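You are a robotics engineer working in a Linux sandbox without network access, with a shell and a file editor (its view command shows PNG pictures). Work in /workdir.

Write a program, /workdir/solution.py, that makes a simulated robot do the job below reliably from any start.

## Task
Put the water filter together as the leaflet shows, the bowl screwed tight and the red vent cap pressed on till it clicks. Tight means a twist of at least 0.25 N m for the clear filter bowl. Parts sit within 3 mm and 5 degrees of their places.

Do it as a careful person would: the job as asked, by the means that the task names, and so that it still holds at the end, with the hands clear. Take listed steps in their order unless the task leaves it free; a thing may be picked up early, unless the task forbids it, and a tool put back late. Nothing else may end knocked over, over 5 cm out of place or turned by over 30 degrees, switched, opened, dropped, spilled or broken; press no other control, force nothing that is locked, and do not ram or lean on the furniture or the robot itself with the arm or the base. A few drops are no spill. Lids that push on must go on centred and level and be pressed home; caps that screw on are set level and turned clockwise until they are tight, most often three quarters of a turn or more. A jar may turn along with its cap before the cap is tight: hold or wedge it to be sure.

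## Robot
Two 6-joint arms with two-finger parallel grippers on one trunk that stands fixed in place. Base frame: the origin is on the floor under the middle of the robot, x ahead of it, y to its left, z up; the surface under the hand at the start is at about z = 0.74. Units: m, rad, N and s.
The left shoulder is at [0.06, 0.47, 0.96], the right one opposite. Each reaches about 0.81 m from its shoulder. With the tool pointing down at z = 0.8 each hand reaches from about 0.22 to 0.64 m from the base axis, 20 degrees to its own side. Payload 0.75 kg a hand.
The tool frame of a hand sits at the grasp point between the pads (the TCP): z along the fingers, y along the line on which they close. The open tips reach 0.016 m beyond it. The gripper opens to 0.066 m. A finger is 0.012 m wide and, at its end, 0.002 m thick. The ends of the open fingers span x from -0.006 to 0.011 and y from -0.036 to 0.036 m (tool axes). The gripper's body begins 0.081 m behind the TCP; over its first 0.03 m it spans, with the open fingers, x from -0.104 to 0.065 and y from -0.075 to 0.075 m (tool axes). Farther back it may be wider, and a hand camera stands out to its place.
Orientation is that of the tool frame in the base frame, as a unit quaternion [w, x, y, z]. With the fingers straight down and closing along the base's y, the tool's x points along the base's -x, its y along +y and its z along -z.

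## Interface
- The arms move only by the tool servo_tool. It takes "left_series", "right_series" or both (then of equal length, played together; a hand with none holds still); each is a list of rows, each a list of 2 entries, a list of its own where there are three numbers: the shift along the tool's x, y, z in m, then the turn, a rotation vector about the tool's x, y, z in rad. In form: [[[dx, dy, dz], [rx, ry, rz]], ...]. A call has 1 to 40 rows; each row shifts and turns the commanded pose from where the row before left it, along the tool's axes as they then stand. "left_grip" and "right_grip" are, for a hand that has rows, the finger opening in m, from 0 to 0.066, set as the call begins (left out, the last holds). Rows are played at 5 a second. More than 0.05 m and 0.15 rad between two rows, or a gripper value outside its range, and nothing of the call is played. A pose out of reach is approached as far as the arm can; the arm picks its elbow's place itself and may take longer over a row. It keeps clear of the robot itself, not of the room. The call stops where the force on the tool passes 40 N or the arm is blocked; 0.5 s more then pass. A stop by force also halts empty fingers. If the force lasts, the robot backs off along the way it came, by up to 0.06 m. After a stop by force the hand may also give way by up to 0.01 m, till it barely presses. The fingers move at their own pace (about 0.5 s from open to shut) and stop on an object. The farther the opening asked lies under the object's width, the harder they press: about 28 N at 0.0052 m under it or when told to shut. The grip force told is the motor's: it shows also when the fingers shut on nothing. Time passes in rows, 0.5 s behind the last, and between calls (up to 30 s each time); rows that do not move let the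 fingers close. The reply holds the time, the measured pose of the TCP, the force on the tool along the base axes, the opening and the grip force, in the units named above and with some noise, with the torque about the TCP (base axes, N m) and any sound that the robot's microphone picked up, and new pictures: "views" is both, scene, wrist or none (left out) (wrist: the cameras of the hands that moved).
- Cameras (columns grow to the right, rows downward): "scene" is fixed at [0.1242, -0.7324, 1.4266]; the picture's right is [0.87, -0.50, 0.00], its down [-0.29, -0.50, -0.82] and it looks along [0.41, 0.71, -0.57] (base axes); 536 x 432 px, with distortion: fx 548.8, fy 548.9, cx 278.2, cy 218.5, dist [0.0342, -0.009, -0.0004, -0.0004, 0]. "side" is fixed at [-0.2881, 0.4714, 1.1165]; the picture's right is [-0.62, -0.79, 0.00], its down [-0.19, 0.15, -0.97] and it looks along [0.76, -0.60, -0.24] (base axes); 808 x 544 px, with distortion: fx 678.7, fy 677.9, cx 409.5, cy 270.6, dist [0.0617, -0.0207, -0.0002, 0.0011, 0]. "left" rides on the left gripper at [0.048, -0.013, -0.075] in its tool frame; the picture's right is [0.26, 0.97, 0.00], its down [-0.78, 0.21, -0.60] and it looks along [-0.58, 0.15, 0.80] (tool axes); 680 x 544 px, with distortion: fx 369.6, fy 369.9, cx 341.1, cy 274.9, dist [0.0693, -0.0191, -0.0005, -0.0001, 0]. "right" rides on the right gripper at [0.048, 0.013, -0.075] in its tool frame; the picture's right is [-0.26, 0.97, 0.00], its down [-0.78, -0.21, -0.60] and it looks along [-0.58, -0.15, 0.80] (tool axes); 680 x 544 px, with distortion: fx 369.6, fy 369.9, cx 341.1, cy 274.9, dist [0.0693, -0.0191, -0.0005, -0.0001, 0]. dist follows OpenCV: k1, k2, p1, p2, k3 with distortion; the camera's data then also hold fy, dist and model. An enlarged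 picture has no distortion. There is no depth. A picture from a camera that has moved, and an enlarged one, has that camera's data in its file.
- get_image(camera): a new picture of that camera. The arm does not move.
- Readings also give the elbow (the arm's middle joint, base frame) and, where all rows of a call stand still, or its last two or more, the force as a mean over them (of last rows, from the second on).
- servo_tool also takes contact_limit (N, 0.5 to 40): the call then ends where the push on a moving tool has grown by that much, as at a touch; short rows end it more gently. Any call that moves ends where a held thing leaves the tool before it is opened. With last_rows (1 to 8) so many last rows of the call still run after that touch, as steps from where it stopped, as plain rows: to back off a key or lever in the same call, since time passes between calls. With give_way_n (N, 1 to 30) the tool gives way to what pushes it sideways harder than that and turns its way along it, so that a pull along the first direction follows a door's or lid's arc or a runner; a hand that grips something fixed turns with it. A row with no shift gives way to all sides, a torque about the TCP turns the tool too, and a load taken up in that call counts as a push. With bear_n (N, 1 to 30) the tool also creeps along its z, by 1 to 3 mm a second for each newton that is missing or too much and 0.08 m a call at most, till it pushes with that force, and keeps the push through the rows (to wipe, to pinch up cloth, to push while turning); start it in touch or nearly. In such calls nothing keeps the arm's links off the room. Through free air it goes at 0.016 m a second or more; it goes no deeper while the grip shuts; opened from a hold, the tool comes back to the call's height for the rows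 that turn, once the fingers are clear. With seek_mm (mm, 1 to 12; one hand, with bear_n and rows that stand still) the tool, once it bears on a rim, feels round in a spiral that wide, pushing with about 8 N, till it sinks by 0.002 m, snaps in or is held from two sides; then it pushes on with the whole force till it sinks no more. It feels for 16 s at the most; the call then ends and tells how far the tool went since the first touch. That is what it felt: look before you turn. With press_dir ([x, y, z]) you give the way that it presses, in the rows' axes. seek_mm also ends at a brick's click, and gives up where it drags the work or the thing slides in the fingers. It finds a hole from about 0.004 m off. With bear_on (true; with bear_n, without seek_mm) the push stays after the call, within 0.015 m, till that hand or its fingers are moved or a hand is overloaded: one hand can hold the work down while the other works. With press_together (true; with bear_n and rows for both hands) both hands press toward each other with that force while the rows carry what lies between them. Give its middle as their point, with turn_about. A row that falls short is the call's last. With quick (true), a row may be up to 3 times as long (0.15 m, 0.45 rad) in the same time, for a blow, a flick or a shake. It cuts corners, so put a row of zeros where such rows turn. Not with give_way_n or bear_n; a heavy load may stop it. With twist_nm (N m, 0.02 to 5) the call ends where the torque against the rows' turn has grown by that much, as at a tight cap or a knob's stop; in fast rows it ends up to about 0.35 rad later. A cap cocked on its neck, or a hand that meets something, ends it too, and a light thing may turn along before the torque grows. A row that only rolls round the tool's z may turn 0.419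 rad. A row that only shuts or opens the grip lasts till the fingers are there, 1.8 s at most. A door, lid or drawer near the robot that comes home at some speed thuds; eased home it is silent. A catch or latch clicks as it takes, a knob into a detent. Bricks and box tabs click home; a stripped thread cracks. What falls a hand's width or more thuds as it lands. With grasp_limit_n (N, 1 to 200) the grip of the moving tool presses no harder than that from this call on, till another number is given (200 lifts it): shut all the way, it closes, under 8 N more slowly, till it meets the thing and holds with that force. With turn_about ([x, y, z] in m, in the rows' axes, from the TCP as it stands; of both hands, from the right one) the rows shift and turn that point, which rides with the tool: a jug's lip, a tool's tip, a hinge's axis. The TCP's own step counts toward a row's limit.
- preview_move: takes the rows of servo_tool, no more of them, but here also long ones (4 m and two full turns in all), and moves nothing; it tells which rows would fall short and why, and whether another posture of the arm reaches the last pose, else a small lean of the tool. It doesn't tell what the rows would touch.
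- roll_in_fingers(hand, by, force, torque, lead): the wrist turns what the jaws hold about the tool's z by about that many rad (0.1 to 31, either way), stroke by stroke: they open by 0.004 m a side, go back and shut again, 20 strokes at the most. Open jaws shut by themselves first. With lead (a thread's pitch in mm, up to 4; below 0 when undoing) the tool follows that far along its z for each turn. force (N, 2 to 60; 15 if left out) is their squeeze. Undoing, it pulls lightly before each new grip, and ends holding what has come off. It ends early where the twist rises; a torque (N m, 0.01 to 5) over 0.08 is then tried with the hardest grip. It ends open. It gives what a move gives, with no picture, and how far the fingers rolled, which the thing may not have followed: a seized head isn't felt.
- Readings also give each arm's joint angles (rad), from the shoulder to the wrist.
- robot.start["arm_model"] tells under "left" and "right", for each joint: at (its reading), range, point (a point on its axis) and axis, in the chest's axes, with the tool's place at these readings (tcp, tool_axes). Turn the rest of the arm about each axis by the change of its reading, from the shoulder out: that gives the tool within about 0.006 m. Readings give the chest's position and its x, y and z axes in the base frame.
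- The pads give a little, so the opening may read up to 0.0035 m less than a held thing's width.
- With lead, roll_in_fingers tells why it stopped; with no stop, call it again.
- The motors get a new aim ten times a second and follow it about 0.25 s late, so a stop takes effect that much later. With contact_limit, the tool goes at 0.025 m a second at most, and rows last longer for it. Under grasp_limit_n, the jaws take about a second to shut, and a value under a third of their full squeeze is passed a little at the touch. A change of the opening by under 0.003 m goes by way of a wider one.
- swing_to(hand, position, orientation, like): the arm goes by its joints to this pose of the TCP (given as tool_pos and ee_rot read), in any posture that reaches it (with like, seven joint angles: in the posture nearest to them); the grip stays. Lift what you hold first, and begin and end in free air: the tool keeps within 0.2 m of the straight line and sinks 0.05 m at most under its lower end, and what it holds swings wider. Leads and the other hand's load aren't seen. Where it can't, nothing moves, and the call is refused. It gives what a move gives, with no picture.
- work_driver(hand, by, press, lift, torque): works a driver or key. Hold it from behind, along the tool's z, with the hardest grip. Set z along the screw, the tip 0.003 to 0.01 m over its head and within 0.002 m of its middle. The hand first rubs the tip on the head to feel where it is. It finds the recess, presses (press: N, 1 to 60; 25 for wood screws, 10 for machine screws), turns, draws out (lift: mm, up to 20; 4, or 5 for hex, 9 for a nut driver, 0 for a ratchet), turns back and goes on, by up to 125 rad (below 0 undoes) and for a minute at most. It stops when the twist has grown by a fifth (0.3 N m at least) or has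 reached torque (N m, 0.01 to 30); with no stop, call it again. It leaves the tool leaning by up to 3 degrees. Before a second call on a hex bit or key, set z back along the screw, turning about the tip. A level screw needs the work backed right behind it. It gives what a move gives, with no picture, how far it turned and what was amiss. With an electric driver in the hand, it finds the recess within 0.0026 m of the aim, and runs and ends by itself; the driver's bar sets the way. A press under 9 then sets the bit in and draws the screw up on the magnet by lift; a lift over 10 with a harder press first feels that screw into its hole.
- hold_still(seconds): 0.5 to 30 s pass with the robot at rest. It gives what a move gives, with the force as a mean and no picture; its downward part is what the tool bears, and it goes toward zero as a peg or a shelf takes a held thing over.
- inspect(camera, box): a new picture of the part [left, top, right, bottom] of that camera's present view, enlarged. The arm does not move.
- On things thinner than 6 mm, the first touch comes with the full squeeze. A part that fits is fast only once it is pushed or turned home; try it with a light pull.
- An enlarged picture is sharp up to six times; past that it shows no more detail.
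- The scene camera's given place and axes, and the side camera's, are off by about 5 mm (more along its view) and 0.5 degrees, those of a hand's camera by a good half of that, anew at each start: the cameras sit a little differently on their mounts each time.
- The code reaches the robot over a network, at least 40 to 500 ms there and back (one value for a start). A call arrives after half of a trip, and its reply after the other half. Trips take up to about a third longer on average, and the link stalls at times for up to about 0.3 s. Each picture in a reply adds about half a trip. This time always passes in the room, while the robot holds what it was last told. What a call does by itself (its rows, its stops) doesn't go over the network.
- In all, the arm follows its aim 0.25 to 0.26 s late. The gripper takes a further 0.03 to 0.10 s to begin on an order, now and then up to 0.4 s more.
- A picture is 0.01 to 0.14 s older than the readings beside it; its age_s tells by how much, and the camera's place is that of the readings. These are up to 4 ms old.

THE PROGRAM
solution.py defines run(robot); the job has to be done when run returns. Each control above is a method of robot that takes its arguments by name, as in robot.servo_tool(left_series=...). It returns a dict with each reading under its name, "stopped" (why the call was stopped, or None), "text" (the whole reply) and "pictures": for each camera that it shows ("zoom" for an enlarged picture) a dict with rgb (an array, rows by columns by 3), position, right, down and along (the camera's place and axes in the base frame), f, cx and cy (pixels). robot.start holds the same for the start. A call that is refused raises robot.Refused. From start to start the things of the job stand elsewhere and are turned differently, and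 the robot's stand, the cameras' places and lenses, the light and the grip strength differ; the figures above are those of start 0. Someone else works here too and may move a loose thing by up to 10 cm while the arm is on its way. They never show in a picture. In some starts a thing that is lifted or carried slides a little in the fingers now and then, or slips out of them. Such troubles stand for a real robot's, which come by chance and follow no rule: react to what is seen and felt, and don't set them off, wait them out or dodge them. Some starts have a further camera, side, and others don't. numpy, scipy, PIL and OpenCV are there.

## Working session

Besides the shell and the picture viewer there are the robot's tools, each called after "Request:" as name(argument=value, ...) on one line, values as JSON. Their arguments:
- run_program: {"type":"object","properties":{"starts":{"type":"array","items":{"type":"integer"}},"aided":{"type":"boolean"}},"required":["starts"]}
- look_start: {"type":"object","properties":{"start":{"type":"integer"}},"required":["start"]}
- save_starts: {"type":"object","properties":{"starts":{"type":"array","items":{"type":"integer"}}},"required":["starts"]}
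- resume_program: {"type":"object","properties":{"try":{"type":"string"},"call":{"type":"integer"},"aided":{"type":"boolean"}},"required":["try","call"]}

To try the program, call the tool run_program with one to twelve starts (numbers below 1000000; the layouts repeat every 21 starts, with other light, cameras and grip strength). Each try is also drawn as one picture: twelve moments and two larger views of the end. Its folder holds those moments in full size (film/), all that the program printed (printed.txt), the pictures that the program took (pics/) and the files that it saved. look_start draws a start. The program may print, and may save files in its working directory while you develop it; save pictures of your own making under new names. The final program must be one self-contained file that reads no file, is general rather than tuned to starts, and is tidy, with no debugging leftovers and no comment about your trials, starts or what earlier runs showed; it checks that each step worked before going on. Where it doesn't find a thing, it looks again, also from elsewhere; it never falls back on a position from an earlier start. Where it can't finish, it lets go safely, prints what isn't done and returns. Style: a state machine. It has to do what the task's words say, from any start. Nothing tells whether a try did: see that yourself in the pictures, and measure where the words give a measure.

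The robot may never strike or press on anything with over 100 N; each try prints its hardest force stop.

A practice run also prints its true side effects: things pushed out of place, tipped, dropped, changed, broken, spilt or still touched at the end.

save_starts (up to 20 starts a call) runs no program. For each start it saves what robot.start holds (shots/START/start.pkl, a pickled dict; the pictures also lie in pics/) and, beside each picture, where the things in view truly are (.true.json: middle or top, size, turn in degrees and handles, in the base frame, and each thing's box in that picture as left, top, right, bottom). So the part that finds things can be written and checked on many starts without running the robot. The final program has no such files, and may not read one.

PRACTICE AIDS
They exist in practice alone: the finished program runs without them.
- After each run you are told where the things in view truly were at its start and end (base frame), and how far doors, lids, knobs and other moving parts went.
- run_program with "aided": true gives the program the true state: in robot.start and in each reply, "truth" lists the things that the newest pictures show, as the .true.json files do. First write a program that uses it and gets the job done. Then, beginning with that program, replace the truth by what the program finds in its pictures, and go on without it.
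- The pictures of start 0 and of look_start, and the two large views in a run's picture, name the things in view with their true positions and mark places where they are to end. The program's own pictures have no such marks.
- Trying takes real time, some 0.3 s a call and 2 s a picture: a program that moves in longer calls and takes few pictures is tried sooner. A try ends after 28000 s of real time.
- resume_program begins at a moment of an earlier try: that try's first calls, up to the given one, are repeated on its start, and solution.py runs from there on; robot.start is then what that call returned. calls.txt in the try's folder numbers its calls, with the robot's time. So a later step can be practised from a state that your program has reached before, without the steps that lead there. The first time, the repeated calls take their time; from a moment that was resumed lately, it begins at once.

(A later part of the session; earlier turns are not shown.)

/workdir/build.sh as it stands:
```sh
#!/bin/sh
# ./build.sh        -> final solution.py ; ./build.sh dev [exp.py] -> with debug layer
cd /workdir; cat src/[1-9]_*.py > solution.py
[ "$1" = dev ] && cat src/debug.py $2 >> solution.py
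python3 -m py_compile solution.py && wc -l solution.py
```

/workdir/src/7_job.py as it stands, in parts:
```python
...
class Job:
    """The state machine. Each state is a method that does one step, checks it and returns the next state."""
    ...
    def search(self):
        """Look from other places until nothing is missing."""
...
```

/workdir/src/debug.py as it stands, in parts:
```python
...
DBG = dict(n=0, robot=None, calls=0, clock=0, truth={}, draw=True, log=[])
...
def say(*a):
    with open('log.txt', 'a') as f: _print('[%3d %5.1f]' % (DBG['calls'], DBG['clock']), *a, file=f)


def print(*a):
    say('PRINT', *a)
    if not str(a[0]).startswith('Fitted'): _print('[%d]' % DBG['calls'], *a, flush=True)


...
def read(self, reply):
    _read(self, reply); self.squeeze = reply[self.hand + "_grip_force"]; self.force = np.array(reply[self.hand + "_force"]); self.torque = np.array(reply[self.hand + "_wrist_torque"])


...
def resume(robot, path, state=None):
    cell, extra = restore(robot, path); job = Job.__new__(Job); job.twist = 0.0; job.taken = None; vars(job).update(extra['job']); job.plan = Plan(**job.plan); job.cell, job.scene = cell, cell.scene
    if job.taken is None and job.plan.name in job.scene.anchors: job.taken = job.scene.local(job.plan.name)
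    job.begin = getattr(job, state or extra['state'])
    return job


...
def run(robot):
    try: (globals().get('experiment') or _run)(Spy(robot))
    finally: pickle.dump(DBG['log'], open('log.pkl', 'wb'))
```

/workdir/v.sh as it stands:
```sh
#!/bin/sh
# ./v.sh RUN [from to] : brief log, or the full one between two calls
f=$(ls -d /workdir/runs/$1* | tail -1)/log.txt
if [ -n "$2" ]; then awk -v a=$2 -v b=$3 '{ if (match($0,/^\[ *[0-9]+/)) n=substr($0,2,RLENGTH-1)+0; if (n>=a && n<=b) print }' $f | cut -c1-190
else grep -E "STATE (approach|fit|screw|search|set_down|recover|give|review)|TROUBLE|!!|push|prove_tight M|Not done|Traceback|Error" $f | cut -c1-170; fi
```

```bash
cd /workdir && grep "bowl est" runs/031_start9/log.txt | tail -8; grep "bowl est" runs/035_start9/log.txt; ./v.sh 035 249 270 | cut -c1-200; cat runs/035_start9/calls.txt | sed -n '55,80p' | cut -c1-200; ls runs/035_start9 | head -30; grep -h "turned" runs/031_start9/log.txt | cut -c1-150
```

```text
[164 359.9]   >> bowl est [342.6 -60.4 799.3] tilt 0.0 foot-head [-220.2 -109.5   -0. ] | true(164) [350. -60. 799.] tilt 0 yaw -155.0
[167 364.9]   >> bowl est [339.8 -60.3 829.3] tilt 1.3 foot-head [-222.2 -110.6   30. ] | true(167) [348. -61. 829.] tilt 0 yaw -155.0
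[169 369.6]   >> bowl est [509.2  95.2 946.8] tilt 0.2 foot-head [-53.6  46.3 147.5] | true(169) [517.  96. 946.] tilt 1 yaw -133.0
[172 373.6]   >> bowl est [563.3  48.8 945.5] tilt 0.8 foot-head [ -0.3  -0.3 146.2] | true(172) [570.  50. 945.] tilt 1 yaw -133.0
[178 388.0]   >> bowl est [564.3  48.2 864.8] tilt 0.8 foot-head [ 0.7 -0.9 65.5] | true(178) [571.  49. 865.] tilt 1 yaw -133.0
[186 408.2]   >> bowl est [563.4  49.2 847.6] tilt 0.3 foot-head [ 0.5 -0.2 48.3] | true(186) [570.  50. 847.] tilt 0 yaw -134.0
[191 416.1]   >> bowl est [562.7  49.2 846.8] tilt 0.0 foot-head [-0.   0.  47.5] | true(191) [570.  50. 847.] tilt 0 yaw -134.0
[267 651.6]   >> bowl est [562.7  49.2 837.8] tilt 0.0 foot-head [-0.   0.  38.5] | true(267) [570.  50. 838.] tilt 0 yaw -143.0
[269 650.7]   >> bowl est [562.7  49.2 837.8] tilt 0.0 foot-head [-0.   0.  38.5] | true(269) [570.  50. 838.] tilt 0 yaw -134.0
[249 612.5] turned 1068.2 short -0.2 twist -0.03 M [ 0.09 -0.27  0.  ] F [-7.7  6.1  1. ] op 57.3
[250 614.3] STATE tighten bowl left 
[251 619.6]    mv left to [566.  47. 840.] err [-0.6 -0.8  3.4] deg [-0.1 -0.  -0.3] b [-0.6  0.5 -0.5] F [-12   9  -1] M [-0.04 -0.21  0.  ] op 65.9/0
[251 619.6] strokes left lean 27.5 az -15 -60 q [-0.68  0.92  0.89 -0.04  0.81 -0.05]
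[254 626.0] turned 1071.7 short 0.5 twist 0.08 M [-0.48 -0.23 -0.08] F [-2.8  2.8 -2.5] op 57.8
[255 627.8] turned 1075.4 short 0.7 twist 0.12 M [-0.39 -0.45  0.1 ] F [-9.9  8.3 -4.4] op 57.4
[256 629.6] turned 1079.2 short 1.0 twist 0.17 M [-0.34 -0.05  0.1 ] F [-8.1  7.5 -1.6] op 57.4
[257 631.4] turned 1082.8 short 1.4 twist 0.23 M [ 0.09 -0.13  0.4 ] F [ 4.2 -5.2  0.7] op 57.4
[258 633.2] turned 1086.9 short 1.3 twist 0.22 M [-0.43 -0.28  0.26] F [-14.8  11.7  -1.3] op 57.4
[259 635.0] turned 1090.2 short 2.0 twist 0.34 M [-0.42 -0.26  0.33] F [-9.3  6.7 -3.6] op 57.4
[260 636.8] turned 1094.9 short 1.2 twist 0.21 M [-0.39  0.12  0.15] F [10.4 -7.2 -3.1] op 57.4
[261 638.6] turned 1098.6 short 1.6 twist 0.27 M [0.04 0.28 0.25] F [ 20.6 -15.2  -1.7] op 57.4
[262 640.5] turned 1102.2 short 2.0 twist 0.34 M [-0.08 -0.47  0.57] F [-5.7  1.7 -2.8] op 57.1
[263 642.2] turned 1105.6 short 2.6 twist 0.45 M [-0.11  0.42  0.39] F [ 16.6 -13.4  -0.7] op 57.1
[267 649.7]    mv left to [547.  74. 913.] err [0.6 0.1 0.2] deg [-0.1 -0.1 -0.3] b [-0.   0.7 -1.9] F [ 7 -4  1] M [ 0.09  0.24 -0.06] op 65.9/0
[267 649.7] STATE check bowl left 
[268 650.7]      obs head left ok sup 0.82 n 42 sur 0.7 d(mm) [ 0.1 -0.1  0.1] rot 0.0
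[268 650.7]      obs yellow left NO sup 0.00 n 0 sur 0.0 d(mm) [0. 0. 0.] rot 0.0
[268 650.7]      obs green left ok sup 0.96 n 105 sur 1.0 d(mm) [-0.  -0.   0.2] rot 0.0
[269 650.7]      obs head right* ok sup 0.87 n 116 sur 0.4 d(mm) [ 0.1 -0.   0. ] rot 0.0
[269 650.7]      obs yellow right* NO sup 0.29 n 20 sur 0.4 d(mm) [-0.1  0.   0. ] rot 0.0
[269 650.7]      obs green right* ok sup 0.94 n 103 sur 0.7 d(mm) [-0.1 -0.1  0.1] rot 0.1
[269 650.7]      obs bowl left ok sup 0.76 n 130 sur 0.5 d(mm) [-0.   0.4  0.4] rot 0.2
[269 650.7]      obs bowl right* ok sup 0.90 n 161 sur 2.0 d(mm) [-0.2 -0.7 -0.2] rot 0.3
[269 650.7]   >> bowl est [562.7  49.2 837.8] tilt 0.0 foot-head [-0.   0.  38.5] | true(269) [570.  50. 838.] tilt 0 yaw -134.0
[269 650.7] STATE tick_off bowl left 
[269 650.7] PRINT Fitted: clear filter bowl.
[269 650.7] STATE survey None None 
55 118.5 s servo_tool
56 122.0 s servo_tool
57 123.0 s servo_tool
58 125.8 s servo_tool
59 127.0 s servo_tool
60 127.5 s inspect
61 130.6 s servo_tool
62 133.4 s servo_tool
63 137.0 s servo_tool
64 138.0 s servo_tool
65 138.5 s inspect
66 142.8 s servo_tool
67 144.4 s servo_tool
68 145.6 s servo_tool
69 148.0 s servo_tool
70 149.0 s servo_tool
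71 149.5 s inspect
72 150.2 s get_image
73 151.3 s servo_tool
74 152.5 s servo_tool
75 152.9 s get_image
76 156.9 s servo_tool
77 157.9 s servo_tool
78 161.2 s servo_tool
79 162.2 s servo_tool
80 165.5 s servo_tool
calls.txt
d193_001_left_head.jpg
d193_002_left_yellow.jpg
d193_003_left_green.jpg
d193_004_left_bowl.jpg
d268_005_left_head.jpg
d268_006_left_yellow.jpg
d268_007_left_green.jpg
d269_008_right_head.jpg
d269_009_right_yellow.jpg
d269_010_right_green.jpg
d269_011_left_bowl.jpg
d269_012_right_bowl.jpg
d273_013_scene_head.jpg
d273_014_right_head.jpg
d273_015_left_head.jpg
d273_016_side_head.jpg
d273_017_right_cap.jpg
d273_018_side_cap.jpg
d275_019_left_cap.jpg
d279_020_left_cap.jpg
d286_021_left_cap.jpg
d288_022_left_head.jpg
d288_023_left_bowl.jpg
d288_024_left_cap.jpg
d290_025_left_head.jpg
d290_026_left_bowl.jpg
d290_027_left_cap.jpg
d291_028_right_head.jpg
d291_029_right_bowl.jpg
[198 436.0] turned 80.1 short -0.1 twist -0.02 M [-0.05  0.09 -0.03] F [ 3.4 -1.4 -1.1]
[202 450.0] turned 160.4 short -0.3 twist -0.05 M [-0.06  0.02  0.07] F [-7.6  4.2  0.2]
[206 463.1] turned 240.5 short -0.1 twist -0.03 M [-0.08 -0.15  0.18] F [-6.8  3.2 -0.9]
[210 477.0] turned 320.0 short 0.5 twist 0.10 M [-0.04  0.27 -0.17] F [13.6 -6.4 -1.4]
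[214 490.9] turned 400.3 short -0.3 twist -0.05 M [ 0.1   0.18 -0.22] F [ 4.1 -1.9  0.3]
[218 504.8] turned 480.3 short -0.0 twist -0.00 M [-0.11 -0.02  0.07] F [ 0.4 -1.2 -1.4]
[222 518.7] turned 560.1 short 0.2 twist 0.03 M [ 0.02  0.21 -0.21] F [14.1 -7.4 -1.7]
[226 532.9] turned 640.1 short 0.1 twist 0.01 M [-0.01  0.07 -0.07] F [ 6.9 -3.5 -2. ]
[230 546.0] turned 719.8 short 0.3 twist 0.05 M [-0.05 -0.01  0.07] F [ 2.9 -0.2 -3. ]
[234 560.2] turned 799.7 short 0.1 twist 0.01 M [ 0.17  0.16 -0.26] F [14.2 -8.7 -1.2]
[238 573.8] turned 880.0 short -0.2 twist -0.04 M [ 0.06  0.13 -0.14] F [13.3 -7.9 -2.6]
[242 588.0] turned 959.8 short 0.1 twist 0.02 M [-0.02  0.17 -0.13] F [ 5.9 -2.8 -2.6]
[246 601.5] turned 1039.7 short 0.2 twist 0.03 M [ 0.03  0.2  -0.11] F [13.3 -6.5 -2.4]
[250 616.2] turned 1090.4 short 1.6 twist 0.28 M [ 0.14  0.23 -0.16] F [ 5.8 -1.8 -0.7]
[254 626.2] turned 1102.0 short 0.4 twist 0.07 M [0.15 0.22 0.17] F [ 4.3 -4.2  0. ]
[258 634.7] turned 1112.7 short 1.3 twist 0.23 M [0.29 0.13 0.11] F [-6.9  6.   0.4]
[262 645.0] turned 1123.0 short 1.8 twist 0.30 M [0.28 0.1  0.12] F [ 2.1 -3.3 -1.6]
```

```bash
cd /workdir && cat > e21.py <<'E'
def watch(*names):
    for n in names:
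        def wrap_(n=n, f=getattr(Job, n)):
            def g(self, *a, **k):
                r = f(self, *a, **k)
                self.cell.robot.get_image(camera='scene'); t = DBG['truth']['clear']
                say('TRUE after', n, t['yaw'], t['centre'], t['tilt'])
                return r
            setattr(Job, n, g)
        wrap_()


def experiment(robot):
    watch('turn_bowl', 'release_bowl', 'grip_bowl', 'reach_round_bowl', 'leave_on_head')
    job = resume(robot, '/workdir/runs/035_start9/keep_250_tighten.pkl')
    job.check = lambda: None
    robot.get_image(camera='scene'); say('TRUE first', DBG['truth']['clear'])
    job.run()
E
./build.sh dev e21.py; ls runs/035_start9/keep*; tail -5 runs/035_start9/calls.txt
```

```text
2265 solution.py
runs/035_start9/keep_191_screw.pkl
runs/035_start9/keep_250_tighten.pkl
runs/035_start9/keep_267_check.pkl
runs/035_start9/keep_269_survey.pkl
runs/035_start9/keep_269_tick_off.pkl
runs/035_start9/keep_273_approach.pkl
runs/035_start9/keep_273_choose.pkl
runs/035_start9/keep_283_lift.pkl
runs/035_start9/keep_286_carry.pkl
runs/035_start9/keep_291_fit_cap.pkl
runs/035_start9/keep_308_check.pkl
runs/035_start9/keep_310_finish.pkl
runs/035_start9/keep_310_tick_off.pkl
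307 731.7 s servo_tool
308 734.3 s servo_tool
309 735.3 s servo_tool
310 735.9 s inspect
311 740.2 s servo_tool
```

Request:
resume_program(try="035_start9", call=250, aided=true)

```text
start 9: the program crashed; ended at 615 s after 1 calls; force stops 0; side effects: none; picture: runs/036_start9/film.png
truly, at the start (base frame, m): black seal ring middle [0.466, 0.27, 0.744], turned 147.0 degrees; yellow softener cartridge middle [0.463, -0.109, 0.764], turned -14.0 degrees; green carbon cartridge middle [0.489, 0.137, 0.756], turned -143.0 degrees; clear filter bowl middle [0.557, -0.158, 0.799], turned 166.0 degrees; red vent cap middle [0.639, 0.316, 0.748], turned 33.0 degrees
truly, at the end (base frame, m): black seal ring middle [0.57, 0.05, 0.774], turned 116.0 degrees; yellow softener cartridge middle [0.57, 0.05, 0.817], turned 3.0 degrees; green carbon cartridge middle [0.57, 0.05, 0.857], turned -159.0 degrees; clear filter bowl middle [0.57, 0.05, 0.838], turned -127.0 degrees; red vent cap middle [0.639, 0.316, 0.748], turned 33.0 degrees; leaflet middle [0.817, 0.03, 0.873], turned -91.0 degrees
Traceback (most recent call last):
  File "solution.py", line 2246, in run
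    try: (globals().get('experiment') or _run)(Spy(robot))
         ~~~~~~~~~~~~~~~~~~~~~~~~~~~~~~~~~~~~~^^^^^^^^^^^^
  File "solution.py", line 2265, in experiment
    job.run()
    ~~~~~~~^^
  File "solution.py", line 1535, in run
    state = state()
  File "solution.py", line 2200, in g
    keep(self.cell, '%03d_%s' % (DBG['calls'], n), job={k: vars(v) if isinstance(v, Plan) else v for k, v in vars(self).items() if k not in ('cell', 'scene', 'begin')}, state=n)
    ~~~~^^^^^^^^^^^^^^^^^^^^^^^^^^^^^^^^^^^^^^^^^^^^^^^^^^^^^^^^^^^^^^^^^^^^^^^^^^^^^^^^^^^^^^^^^^^^^^^^^^^^^^^^^^^^^^^^^^^^^^^^^^^^^^^^^^^^^^^^^^^^^^^^^^^^^^^^^^^^^^^^^^^^^^^^^
  File "solution.py", line 2233, in keep
    pickle.dump(d, open('keep_%s.pkl' % tag, 'wb'))
    ~~~~~~~~~~~^^^^^^^^^^^^^^^^^^^^^^^^^^^^^^^^^^^^
AttributeError: Can't get local object 'experiment.<locals>.<lambda>'
```

```bash
cd /workdir && python3 - <<'E'
s=open('e21.py').read()
s=s.replace("    job.check = lambda: None\n","    Job.check = lambda self: None\n")
open('e21.py','w').write(s)
E
./build.sh dev e21.py
```

```text
2265 solution.py
```

Request:
resume_program(try="035_start9", call=250, aided=true)

```text
start 9: the program ran to its end; ended at 686 s after 57 calls; force stops 1, the hardest at 40 N; side effects: none; picture: runs/037_start9/film.png
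truly, at the start (base frame, m): black seal ring middle [0.466, 0.27, 0.744], turned 147.0 degrees; yellow softener cartridge middle [0.463, -0.109, 0.764], turned -14.0 degrees; green carbon cartridge middle [0.489, 0.137, 0.756], turned -143.0 degrees; clear filter bowl middle [0.557, -0.158, 0.799], turned 166.0 degrees; red vent cap middle [0.639, 0.316, 0.748], turned 33.0 degrees
truly, at the end (base frame, m): black seal ring middle [0.57, 0.05, 0.774], turned 115.0 degrees; yellow softener cartridge middle [0.57, 0.05, 0.817], turned 3.0 degrees; green carbon cartridge middle [0.57, 0.05, 0.857], turned -159.0 degrees; clear filter bowl middle [0.57, 0.05, 0.838], turned -136.0 degrees; red vent cap middle [0.639, 0.316, 0.748], turned 33.0 degrees; leaflet middle [0.817, 0.03, 0.873], turned -91.0 degrees
```

```bash
cd /workdir && ./v.sh 037 249 330 | grep -v "obs\|mv " | cut -c1-200
```

```text
[251 614.3] TRUE first {'name': 'clear filter bowl', 'centre': [0.57, 0.05, 0.838], 'size': [0.059, 0.059, 0.119], 'yaw': -127.0, 'tilt': 0, 'foot_top_z': [0.778, 0.897], 'call': 251}
[251 614.3] STATE tighten bowl left 
[252 620.0] strokes left lean 27.5 az -15 -60 q [-0.68  0.92  0.89 -0.04  0.81 -0.04]
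[253 620.0] TRUE after reach_round_bowl -127.0 [0.57, 0.05, 0.838] 0
[256 624.8] TRUE after grip_bowl -127.0 [0.57, 0.05, 0.838] 0
[257 627.1] turned 1071.7 short 0.5 twist 0.08 M [-0.26 -0.17 -0.04] F [ 7.4 -6.2  0.1] op 58.2
[258 627.1] TRUE after turn_bowl -130.0 [0.57, 0.05, 0.838] 0
[259 629.3] turned 1075.1 short 1.0 twist 0.18 M [-0.09  0.11  0.15] F [ 8.9 -7.1 -0.2] op 57.8
[260 629.3] TRUE after turn_bowl -130.0 [0.57, 0.05, 0.838] 0
[261 631.6] turned 1079.2 short 0.9 twist 0.16 M [-0.57 -0.18  0.07] F [-9.5  8.2  0.2] op 57.4
[262 631.6] TRUE after turn_bowl -131.0 [0.57, 0.05, 0.838] 0
[263 633.8] turned 1082.9 short 1.3 twist 0.22 M [-0.23 -0.36  0.27] F [-9.8  7.7  1. ] op 57.4
[264 633.8] TRUE after turn_bowl -132.0 [0.57, 0.05, 0.838] 0
[265 636.0] turned 1086.4 short 1.7 twist 0.29 M [0.23 0.35 0.24] F [ 0.1 -0.8  1. ] op 57.4
[266 636.0] TRUE after turn_bowl -133.0 [0.57, 0.05, 0.838] 0
[267 638.2] turned 1090.0 short 2.2 twist 0.38 M [-0.04 -0.48  0.66] F [-1.  -1.4 -0.2] op 57.4
[268 638.2] TRUE after turn_bowl -133.0 [0.57, 0.05, 0.838] 0
[269 640.4] turned 1094.0 short 2.2 twist 0.37 M [-0.19 -0.19  0.48] F [ 6.7 -6.5  0.4] op 57.9
[270 640.4] TRUE after turn_bowl -134.0 [0.57, 0.05, 0.838] 0
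[271 642.7] turned 1098.5 short 1.6 twist 0.28 M [-0.01  0.27  0.18] F [ 20.  -15.7   0.4] op 57.4
[272 642.7] TRUE after turn_bowl -134.0 [0.57, 0.05, 0.838] 0
[273 644.9] turned 1101.8 short 2.3 twist 0.40 M [ 0.16 -0.24  0.62] F [-1.  -1.7 -0.5] op 57.1
[274 644.9] TRUE after turn_bowl -134.0 [0.57, 0.05, 0.838] 0
[275 647.2] turned 1107.6 short 0.6 twist 0.10 M [-0.38 -0.31  0.18] F [-4.2  1.3 -2.3] op 57.4
[276 647.2] TRUE after turn_bowl -135.0 [0.57, 0.05, 0.838] 0
[277 649.4] turned 1110.9 short 1.2 twist 0.21 M [-0.26 -0.37  0.46] F [-5.6  3.3 -4.2] op 57.4
[278 649.4] TRUE after turn_bowl -135.0 [0.57, 0.05, 0.838] 0
[280 651.7] TRUE after release_bowl -135.0 [0.57, 0.05, 0.838] 0
[283 656.7] TRUE after grip_bowl -135.0 [0.57, 0.05, 0.838] 0
[284 658.9] turned 1113.2 short 1.7 twist 0.30 M [-0.44 -0.22  0.26] F [-2.7  2.4 -2. ] op 57.8
[285 658.9] TRUE after turn_bowl -135.0 [0.57, 0.05, 0.838] 0
[286 661.1] turned 1117.9 short 1.0 twist 0.17 M [ 0.11 -0.09  0.28] F [ 3.4 -3.5 -0.1] op 57.4
[287 661.1] TRUE after turn_bowl -135.0 [0.57, 0.05, 0.838] 0
[288 663.4] turned 1121.3 short 1.6 twist 0.28 M [-0.07 -0.26  0.39] F [ 10.6 -10.7   0.2] op 57.1
[289 663.4] TRUE after turn_bowl -135.0 [0.57, 0.05, 0.838] 0
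[290 665.1]    !! servo_tool ['stopped in row 3 (left hand): the force on the tool passed its limit at 40 N (the readings are from after the ']
[290 665.1] turned 1123.5 short 3.4 twist 0.60 M [-0.46 -0.27 -0.11] F [-9.7  9.3 -0.1] op 57.1
[291 665.1] TRUE after turn_bowl -135.0 [0.57, 0.05, 0.838] 0
[293 667.4] TRUE after release_bowl -135.0 [0.57, 0.05, 0.838] 0
[297 672.5] TRUE after grip_bowl -135.0 [0.57, 0.05, 0.838] 0
[298 674.8] turned 1125.4 short 2.1 twist 0.36 M [-0.36  0.03  0.21] F [10.2 -8.8 -0.1] op 57.4
[299 674.8] TRUE after turn_bowl -135.0 [0.57, 0.05, 0.838] 0
[300 677.1] turned 1128.7 short 2.8 twist 0.47 M [-0.34 -0.33  0.45] F [-14.3  13.3  -1.9] op 57.9
[301 677.1] TRUE after turn_bowl -136.0 [0.57, 0.05, 0.838] 0
[303 679.3] TRUE after release_bowl -136.0 [0.57, 0.05, 0.838] 0
[307 685.3] TRUE after leave_on_head -136.0 [0.57, 0.05, 0.838] 0
```

```bash
cd /workdir
./build.sh dev
```

```text
2247 solution.py
```

Request:
run_program(starts=[5,6,10,12,13,14], aided=true)

```text
start 5: the program ran to its end; ended at 567 s after 246 calls; force stops 0; side effects: none; picture: runs/038_start5/film.png
truly, at the start (base frame, m): black seal ring middle [0.409, 0.059, 0.744], turned -46.0 degrees; yellow softener cartridge middle [0.425, -0.219, 0.764], turned -5.0 degrees; green carbon cartridge middle [0.624, 0.151, 0.756], turned 133.0 degrees; clear filter bowl middle [0.505, -0.314, 0.799], turned 102.0 degrees; red vent cap middle [0.464, 0.242, 0.748], turned -8.0 degrees
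truly, at the end (base frame, m): black seal ring middle [0.52, -0.05, 0.774], turned -52.0 degrees; yellow softener cartridge middle [0.521, -0.05, 0.817], turned 32.0 degrees; green carbon cartridge middle [0.52, -0.051, 0.857], turned 125.0 degrees; clear filter bowl middle [0.52, -0.05, 0.838], turned 138.0 degrees; red vent cap middle [0.52, -0.05, 0.896], turned -27.0 degrees
[8] Setback: the left hand was stopped on its way.
[246] The filter is put together.

start 6: the program ran to its end; ended at 710 s after 320 calls; force stops 0; side effects: none; picture: runs/038_start6/film.png
truly, at the start (base frame, m): black seal ring middle [0.471, 0.038, 0.744], turned 12.0 degrees; yellow softener cartridge middle [0.483, -0.198, 0.764], turned -36.0 degrees; green carbon cartridge middle [0.61, -0.226, 0.756], turned -45.0 degrees; clear filter bowl middle [0.553, -0.32, 0.799], turned -118.0 degrees; red vent cap middle [0.51, 0.248, 0.748], turned 70.0 degrees
truly, at the end (base frame, m): black seal ring middle [0.57, -0.1, 0.774], turned -14.0 degrees; yellow softener cartridge middle [0.57, -0.1, 0.817], turned -41.0 degrees; green carbon cartridge middle [0.57, -0.1, 0.857], turned 5.0 degrees; clear filter bowl middle [0.57, -0.1, 0.838], turned -53.0 degrees; red vent cap middle [0.57, -0.1, 0.896], turned -6.0 degrees
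[9] Setback: the black seal ring is not where it was.
[47] Setback: the black seal ring is not seen in its place.
[66] Setback: the black seal ring is not seen in its place.
[81] Setback: the black seal ring is not seen in its place.
[320] The filter is put together.

start 10: the program ran to its end; ended at 804 s after 353 calls; force stops 0; side effects: none; picture: runs/038_start10/film.png
truly, at the start (base frame, m): black seal ring middle [0.593, -0.135, 0.744], turned -144.0 degrees; yellow softener cartridge middle [0.553, 0.186, 0.764], turned 119.0 degrees; green carbon cartridge middle [0.421, 0.171, 0.756], turned -65.0 degrees; clear filter bowl middle [0.449, 0.039, 0.799], turned -170.0 degrees; red vent cap middle [0.485, 0.162, 0.748], turned 124.0 degrees
truly, at the end (base frame, m): black seal ring middle [0.519, 0.0, 0.774], turned -138.0 degrees; yellow softener cartridge middle [0.519, 0.0, 0.817], turned 109.0 degrees; green carbon cartridge middle [0.52, -0.001, 0.857], turned -46.0 degrees; clear filter bowl middle [0.52, 0.0, 0.838], turned 151.0 degrees; red vent cap middle [0.52, 0.0, 0.896], turned 134.0 degrees
[9] Setback: the black seal ring is not where it was.
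[41] Setback: the right hand does not come to its place.
[147] Setback: the left hand is held back.
[199] Setback: the clear filter bowl has slid in the fingers.
[353] The filter is put together.

start 12: the program ran to its end; ended at 610 s after 264 calls; force stops 0; side effects: none; picture: runs/038_start12/film.png
truly, at the start (base frame, m): black seal ring middle [0.33, 0.097, 0.744], turned 31.0 degrees; yellow softener cartridge middle [0.38, -0.209, 0.764], turned 37.0 degrees; green carbon cartridge middle [0.582, 0.198, 0.756], turned -140.0 degrees; clear filter bowl middle [0.517, -0.172, 0.799], turned 58.0 degrees; red vent cap middle [0.418, -0.014, 0.748], turned 61.0 degrees
truly, at the end (base frame, m): black seal ring middle [0.521, 0.05, 0.774], turned 21.0 degrees; yellow softener cartridge middle [0.52, 0.05, 0.817], turned 46.0 degrees; green carbon cartridge middle [0.52, 0.051, 0.857], turned -151.0 degrees; clear filter bowl middle [0.52, 0.05, 0.838], turned 88.0 degrees; red vent cap middle [0.52, 0.05, 0.896], turned 69.0 degrees
[264] The filter is put together.

start 13: the program ran to its end; ended at 637 s after 291 calls; force stops 0; side effects: none; picture: runs/038_start13/film.png
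truly, at the start (base frame, m): black seal ring middle [0.422, 0.238, 0.744], turned 117.0 degrees; yellow softener cartridge middle [0.451, 0.022, 0.764], turned 160.0 degrees; green carbon cartridge middle [0.55, 0.324, 0.756], turned -21.0 degrees; clear filter bowl middle [0.583, -0.17, 0.799], turned -67.0 degrees; red vent cap middle [0.614, 0.096, 0.748], turned -173.0 degrees
truly, at the end (base frame, m): black seal ring middle [0.519, 0.15, 0.774], turned 135.0 degrees; yellow softener cartridge middle [0.52, 0.15, 0.817], turned 175.0 degrees; green carbon cartridge middle [0.52, 0.15, 0.857], turned -16.0 degrees; clear filter bowl middle [0.52, 0.15, 0.838], turned 2.0 degrees; red vent cap middle [0.52, 0.15, 0.896], turned 150.0 degrees
[291] The filter is put together.

start 14: the program ran to its end; ended at 557 s after 252 calls; force stops 0; side effects: none; picture: runs/038_start14/film.png
truly, at the start (base frame, m): black seal ring middle [0.358, -0.038, 0.744], turned 62.0 degrees; yellow softener cartridge middle [0.469, 0.088, 0.764], turned 117.0 degrees; green carbon cartridge middle [0.681, 0.184, 0.756], turned 126.0 degrees; clear filter bowl middle [0.402, -0.265, 0.799], turned 39.0 degrees; red vent cap middle [0.47, 0.287, 0.748], turned -17.0 degrees
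truly, at the end (base frame, m): black seal ring middle [0.52, -0.05, 0.774], turned 37.0 degrees; yellow softener cartridge middle [0.521, -0.05, 0.817], turned 106.0 degrees; green carbon cartridge middle [0.52, -0.05, 0.857], turned 87.0 degrees; clear filter bowl middle [0.52, -0.05, 0.838], turned 66.0 degrees; red vent cap middle [0.52, -0.05, 0.896], turned -39.0 degrees; leaflet middle [0.671, -0.114, 0.873], turned -97.0 degrees
[9] Setback: the black seal ring is not where it was.
[252] The filter is put together.
```

```bash
cd /workdir; for s in 5 6 10 12 13 14; do echo "=== $s"; ./v.sh 038_start$s; grep -E "strokes|STATE tighten" runs/038_start$s/log.txt | cut -c1-120; awk '/STATE tighten/{f=1} /STATE check/{f=0} f&&/turned/{printf "%s/%s ", $(NF>0?index($0,"turned")>0?0:0:0)==""?"":"", ""}' /dev/null; python3 - runs/038_start$s/log.txt <<'E'
import sys,re
f=0;o=[]
for l in open(sys.argv[1]):
    if 'STATE tighten' in l: f=1
    if 'STATE check' in l: f=0
    m=re.search(r'turned (\S+) short (\S+) twist (\S+) M \[(.*?)\]',l)
    if f and m: o.append('%s:%s(%s)'%(m[1],m[3],m[4].split()[2]))
print(' '.join(o))
E
done
```

```text
=== 5
[  6  10.2] STATE approach ring left cost 0.7 lean 45 side -1 az -64 -55 spot None
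[  8  37.1]    !! servo_tool ["left hand out of reach, approached as far as the arm can: row 9 (row 9: the arm can't take that pose from this"]
[  8  37.1] TROUBLE in approach the left hand was stopped on its way
[  8  37.1] STATE recover ring left 
[ 16  48.2] STATE approach ring left cost 0.7 lean 45 side 1 az -34 -40 spot None
[ 30  78.5] STATE fit_ring ring left 
[ 50 112.0] STATE approach yellow right cost 0.5 lean 30 side 1 az 4 42 spot None
[ 65 147.4] STATE fit_cartridge yellow right 
[ 79 169.7] STATE approach green left cost 1.2 lean 40 side 1 az -44 -48 spot None
[ 95 204.6] STATE fit_cartridge green left 
[110 227.8] STATE approach bowl right cost 1.5 lean 35 side 1 az -2 42 spot None
[126 264.8] STATE fit_bowl bowl right 
[142 296.6] STATE screw bowl right 
[200 480.6]    !! servo_tool ['stopped in row 10 (right hand): the torque grew by the amount asked; the commanded pose is now the measured on']
[217 508.0] STATE approach cap left cost 0.8 lean 45 side 1 az -29 -48 spot None
[232 539.6] STATE fit_cap cap left 
[239 554.0]    !! servo_tool ['heard: snap']
[239 554.0]    push 5 moved [-0.6  0.4 -0.9] deg [0.1 0.4 0.2] F [ 2.6 -4.5  4. ] M [-0.36 -0.47  0.02]
[240 555.7]    push 1.0 moved [-4.8 -0.7 -4.4] deg [ 0.6  0.6 -0.4] F [-9.6  9.5  1.7] M [-0.12 -0.32 -0.04]
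[145 304.7] strokes right lean 27.5 az 83 3 q [ 0.73  0.83  1.07 -0.03  0.82  0.03]
[201 482.4] STATE tighten bowl right 
[203 488.9] strokes right lean 17.5 az 63 18 q [ 0.74  0.97  0.78 -0.05  1.15  0.09]
1068.3:0.35(0.41) 1070.8:0.58(0.67)
=== 6
[  6   9.4] STATE approach ring right cost 0.9 lean 45 side -1 az 36 20 spot None
[  9  42.4] TROUBLE in approach the black seal ring is not where it was
[  9  42.4] STATE recover ring right 
[ 16  53.0] STATE approach ring right cost 0.9 lean 45 side -1 az 40 20 spot None
[ 33  95.4] STATE fit_ring ring right 
[ 47 119.7] TROUBLE in check the black seal ring is not seen in its place
[ 47 119.7] STATE recover ring right 
[ 50 128.1] STATE review ring right 
[ 66 159.8] TROUBLE in check the black seal ring is not seen in its place
[ 66 159.8] STATE recover ring right 
[ 69 167.6] STATE review ring right 
[ 81 187.9] TROUBLE in check the black seal ring is not seen in its place
[ 81 187.9] STATE recover ring right 
[ 84 195.7] STATE review ring right 
[100 220.6] STATE approach yellow right cost 1.0 lean 30 side 1 az 10 6 spot None
[116 259.1] STATE fit_cartridge yellow right 
[130 279.6] STATE approach green right cost 2.0 lean 30 side 1 az -43 6 spot None
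[143 309.4] STATE fit_cartridge green right 
[157 328.2] STATE approach bowl right cost 2.0 lean 35 side 1 az -5 66 spot None
[172 359.2] STATE fit_bowl bowl right 
[189 392.4] STATE screw bowl right 
[265 605.1] STATE approach cap left cost 0.6 lean 20 side 1 az -26 -48 spot [0.44 0.04 0.74]
[274 627.9] STATE set_down cap left 
[286 644.5] STATE approach cap right cost 0.6 lean 30 side 1 az 53 6 spot None
[300 673.1] STATE fit_cap cap right 
[313 698.0]    !! servo_tool ['heard: snap']
[313 698.0]    push 5 moved [-0.3 -0.7 -1. ] deg [ 0.5  0.6 -0.4] F [ 0.8 -0.8  8.3] M [-0.04 -0.25  0.12]
[314 699.7]    push 1.0 moved [-3.2  1.  -5.2] deg [-0.2  0.8  0.3] F [-9.3 -8.2  0.5] M [ 0.11 -0.26  0.13]
[192 401.7] strokes right lean 30.0 az 76 -4 q [ 0.64  0.78  1.15 -0.01  0.68  0.06]
[248 579.3] STATE tighten bowl right 
[249 584.0] strokes right lean 20.0 az 61 16 q [0.63 0.91 0.89 0.01 0.98 0.01]
1071.8:0.00(-0.12) 1075.1:0.10(0.28) 1077.7:0.33(0.45) 1080.6:0.50(0.54)
=== 10
[  6   9.6] STATE approach ring right cost 0.8 lean 40 side 1 az 46 45 spot None
[  9  44.7] TROUBLE in approach the black seal ring is not where it was
[  9  44.7] STATE recover ring right 
[ 16  53.7] STATE approach ring right cost 0.6 lean 40 side 1 az 42 45 spot None
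[ 33  99.2] STATE fit_ring ring right 
[ 41 118.5] TROUBLE in fit_ring the right hand does not come to its place
[ 41 118.5] STATE recover ring right 
[ 42 122.8] STATE set_down ring right 
[ 54 142.7] STATE approach ring right cost 0.5 lean 45 side 1 az 51 60 spot None
[ 68 174.5] STATE fit_ring ring right 
[ 85 197.9] STATE approach yellow left cost 2.3 lean 20 side 1 az -30 -61 spot [ 0.34 -0.04  0.74]
[ 94 229.4] STATE set_down yellow left 
[106 249.2] STATE approach yellow right cost 2.3 lean 50 side 1 az 56 90 spot None
[121 286.1] STATE fit_cartridge yellow right 
[139 317.6] STATE approach green left cost 0.8 lean 45 side 1 az -40 -46 spot None
[147 341.7]    !! servo_tool ['stopped in row 6 (left hand): the held thing left the tool; the commanded pose is now the measured one']
[147 341.7] TROUBLE in lift the left hand is held back
[147 341.7] STATE recover green left 
[151 349.1] STATE review green left 
[159 354.7] STATE approach green left cost 1.2 lean 35 side 1 az -71 -61 spot None
[172 383.7] STATE fit_cartridge green left 
[190 412.9] STATE approach bowl left cost 1.6 lean 35 side 1 az -33 -31 spot None
[199 432.0] TROUBLE in lift the clear filter bowl has slid in the fingers
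[199 432.0] STATE recover bowl left 
[199 432.0] STATE set_down bowl left 
[208 444.1] STATE approach bowl left cost 1.8 lean 35 side 1 az -33 -61 spot None
[221 471.1] STATE fit_bowl bowl left 
[243 518.5] STATE screw bowl left 
[319 738.7] STATE approach cap left cost 1.0 lean 35 side 1 az -58 -61 spot None
[333 766.2] STATE fit_cap cap left 
[346 792.7]    !! servo_tool ['heard: snap']
[346 792.7]    push 5 moved [-0.6  0.1 -0.9] deg [ 0.6 -0.4 -0.3] F [-1.   0.9  7.3] M [-0.36 -0.07  0.06]
[347 794.3]    push 1.0 moved [ 1.6  3.1 -4.7] deg [0.5 0.3 0.2] F [ 7.8 -7.3  5.6] M [ 0.23  0.35 -0.1 ]
[248 534.6] strokes right lean 40.0 az 85 5 q [ 0.78  0.81  1.16  0.06  0.48 -0.04]
[304 715.1] STATE tighten bowl right 
[305 721.8] strokes right lean 27.5 az 70 25 q [ 0.77  0.94  0.85  0.08  0.87 -0.09]
1069.4:0.28(0.51) 1072.1:0.51(0.38)
=== 12
[  6   9.7] STATE approach ring left cost 0.6 lean 45 side -1 az -54 -57 spot None
[ 21  60.8] STATE fit_ring ring left 
[ 41  94.1] STATE approach yellow right cost 0.8 lean 45 side 1 az 38 48 spot None
[ 59 134.8] STATE fit_cartridge yellow right 
[ 77 167.3] STATE approach green left cost 0.0 lean 30 side 1 az -27 -42 spot None
[ 93 203.4] STATE fit_cartridge green left 
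[111 233.8] STATE approach bowl right cost 1.9 lean 45 side 1 az 10 48 spot None
[128 271.9] STATE fit_bowl bowl right 
[151 324.0] STATE screw bowl right 
[230 541.8] STATE approach cap left cost 0.0 lean 30 side 1 az -53 -42 spot None
[245 572.9] STATE fit_cap cap left 
[255 594.8]    push 5 moved [-0.4  0.5 -0.4] deg [ 0.6 -0.   0. ] F [-2.3  2.7  5. ] M [-0.37 -0.26  0.03]
[256 596.5]    push 8 moved [-0.2  0.  -0.2] deg [ 0.4 -0.3  0.4] F [ 8.5 -6.9 10.5] M [-0.16 -0.03  0.01]
[257 598.1]    !! servo_tool ['heard: snap']
[257 598.1]    push 12 moved [ 0.  -0.1 -0.5] deg [0.1 0.3 0.4] F [ 11.3 -11.6  12.5] M [ 0.1  -0.12  0.02]
[258 599.8]    push 1.0 moved [-1.4  3.4 -5. ] deg [0.7 0.9 0.3] F [-6.1  6.1  1.7] M [0.02 0.09 0.01]
[156 340.1] strokes left lean 25.0 az -2 -82 q [-0.73  0.8   1.1  -0.01  0.81  0.01]
[212 514.7] STATE tighten bowl left 
[213 518.7] strokes left lean 17.5 az -17 -62 q [-0.74  0.92  0.87  0.01  1.05 -0.05]
1071.1:0.03(-0.08) 1074.5:0.12(0.09) 1077.7:0.25(0.18) 1080.6:0.41(0.42) 1083.7:0.55(0.48)
=== 13
[  6   9.5] STATE approach ring left cost 0.8 lean 45 side 1 az -32 -12 spot None
[ 23  68.3] STATE fit_ring ring left 
[ 52 115.8] STATE approach cap left cost 4.0 lean 35 side 1 az -4 -66 spot [ 0.38 -0.06  0.74]
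[ 64 152.8] STATE set_down cap left 
[ 76 173.5] STATE approach yellow left cost 0.0 lean 30 side 1 az -49 -35 spot None
[ 89 199.6] STATE fit_cartridge yellow left 
[103 219.8] STATE approach green left cost 0.4 lean 30 side 1 az -39 -35 spot None
[116 245.3] STATE fit_cartridge green left 
[130 264.0] STATE approach bowl right cost 1.5 lean 20 side 1 az 29 58 spot [0.38 0.06 0.74]
[139 287.0] STATE set_down bowl right 
[151 305.4] STATE approach bowl left cost 1.5 lean 35 side 1 az -74 -27 spot None
[166 337.9] STATE fit_bowl bowl left 
[184 373.8] STATE screw bowl left 
[261 579.9] STATE approach cap left cost 0.0 lean 30 side 1 az -58 -35 spot None
[274 606.4] STATE fit_cap cap left 
[284 625.6]    !! servo_tool ['heard: snap']
[284 625.6]    push 5 moved [-1.1  0.5 -1. ] deg [0.1 0.4 0.4] F [-2.3  3.   7.8] M [-0.33 -0.27  0.  ]
[285 627.2]    push 1.0 moved [ 1.3  3.7 -2.7] deg [0.3 0.5 0.5] F [-4.6  3.6  2.8] M [-0.22 -0.22 -0.01]
[187 382.8] strokes left lean 15.0 az 5 -75 q [-0.62  0.67  1.29  0.04  0.9   0.03]
[243 555.0] STATE tighten bowl left 
[243 555.0] strokes left lean 15.0 az -10 -55 q [-0.63  0.69  1.3   0.06  0.87 -0.07]
1071.6:0.00(-0.06) 1075.2:0.07(0.17) 1078.5:0.16(0.15) 1081.5:0.29(0.33) 1084.8:0.39(0.23) 1088.3:0.46(0.44)
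=== 14
[  6   9.4] STATE approach ring left cost 0.8 lean 45 side 1 az -82 -41 spot None
[  9  38.2] TROUBLE in approach the black seal ring is not where it was
[  9  38.2] STATE recover ring left 
[ 16  47.9] STATE approach ring left cost 0.8 lean 45 side -1 az -32 -56 spot None
[ 31  80.3] STATE fit_ring ring left 
[ 49 107.1] STATE approach yellow right cost 0.7 lean 35 side 1 az 53 42 spot None
[ 66 145.2] STATE fit_cartridge yellow right 
[ 81 167.9] STATE approach green left cost 1.1 lean 45 side 1 az -9 -48 spot None
[ 95 196.7] STATE fit_cartridge green left 
[112 223.6] STATE approach bowl right cost 1.5 lean 35 side 1 az 8 42 spot None
[126 254.3] STATE fit_bowl bowl right 
[144 290.4] STATE screw bowl right 
[218 490.7] STATE approach cap left cost 0.8 lean 45 side 1 az -24 -48 spot None
[233 519.8] STATE fit_cap cap left 
[243 542.1]    push 5 moved [ 0.1  0.4 -0.5] deg [0.1 0.1 0.2] F [ 5.3 -4.2  8.2] M [-0.36 -0.16 -0.02]
[244 543.7]    push 8 moved [-0.2  0.3 -0.1] deg [-0.1  0.4 -0. ] F [ 6.6 -9.4 10. ] M [-0.24 -0.34  0.  ]
[245 545.3]    !! servo_tool ['heard: snap']
[245 545.3]    push 12 moved [-0.1  0.4 -0.2] deg [ 0.2  0.2 -0.2] F [ 10.8 -13.   12.4] M [-0.25 -0.37 -0.02]
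[246 547.1]    push 1.0 moved [-5.  -1.7 -3.8] deg [ 0.7  0.3 -0.6] F [-4.4  4.5  2.9] M [-0.1  -0.04 -0.02]
[147 298.2] strokes right lean 25.0 az 82 2 q [0.73 0.81 1.07 0.03 0.84 0.06]
[203 468.8] STATE tighten bowl right 
[204 473.4] strokes right lean 17.5 az 67 22 q [0.72 0.91 0.88 0.05 1.05 0.01]
1068.6:0.36(0.34) 1072.0:0.45(0.37)
```

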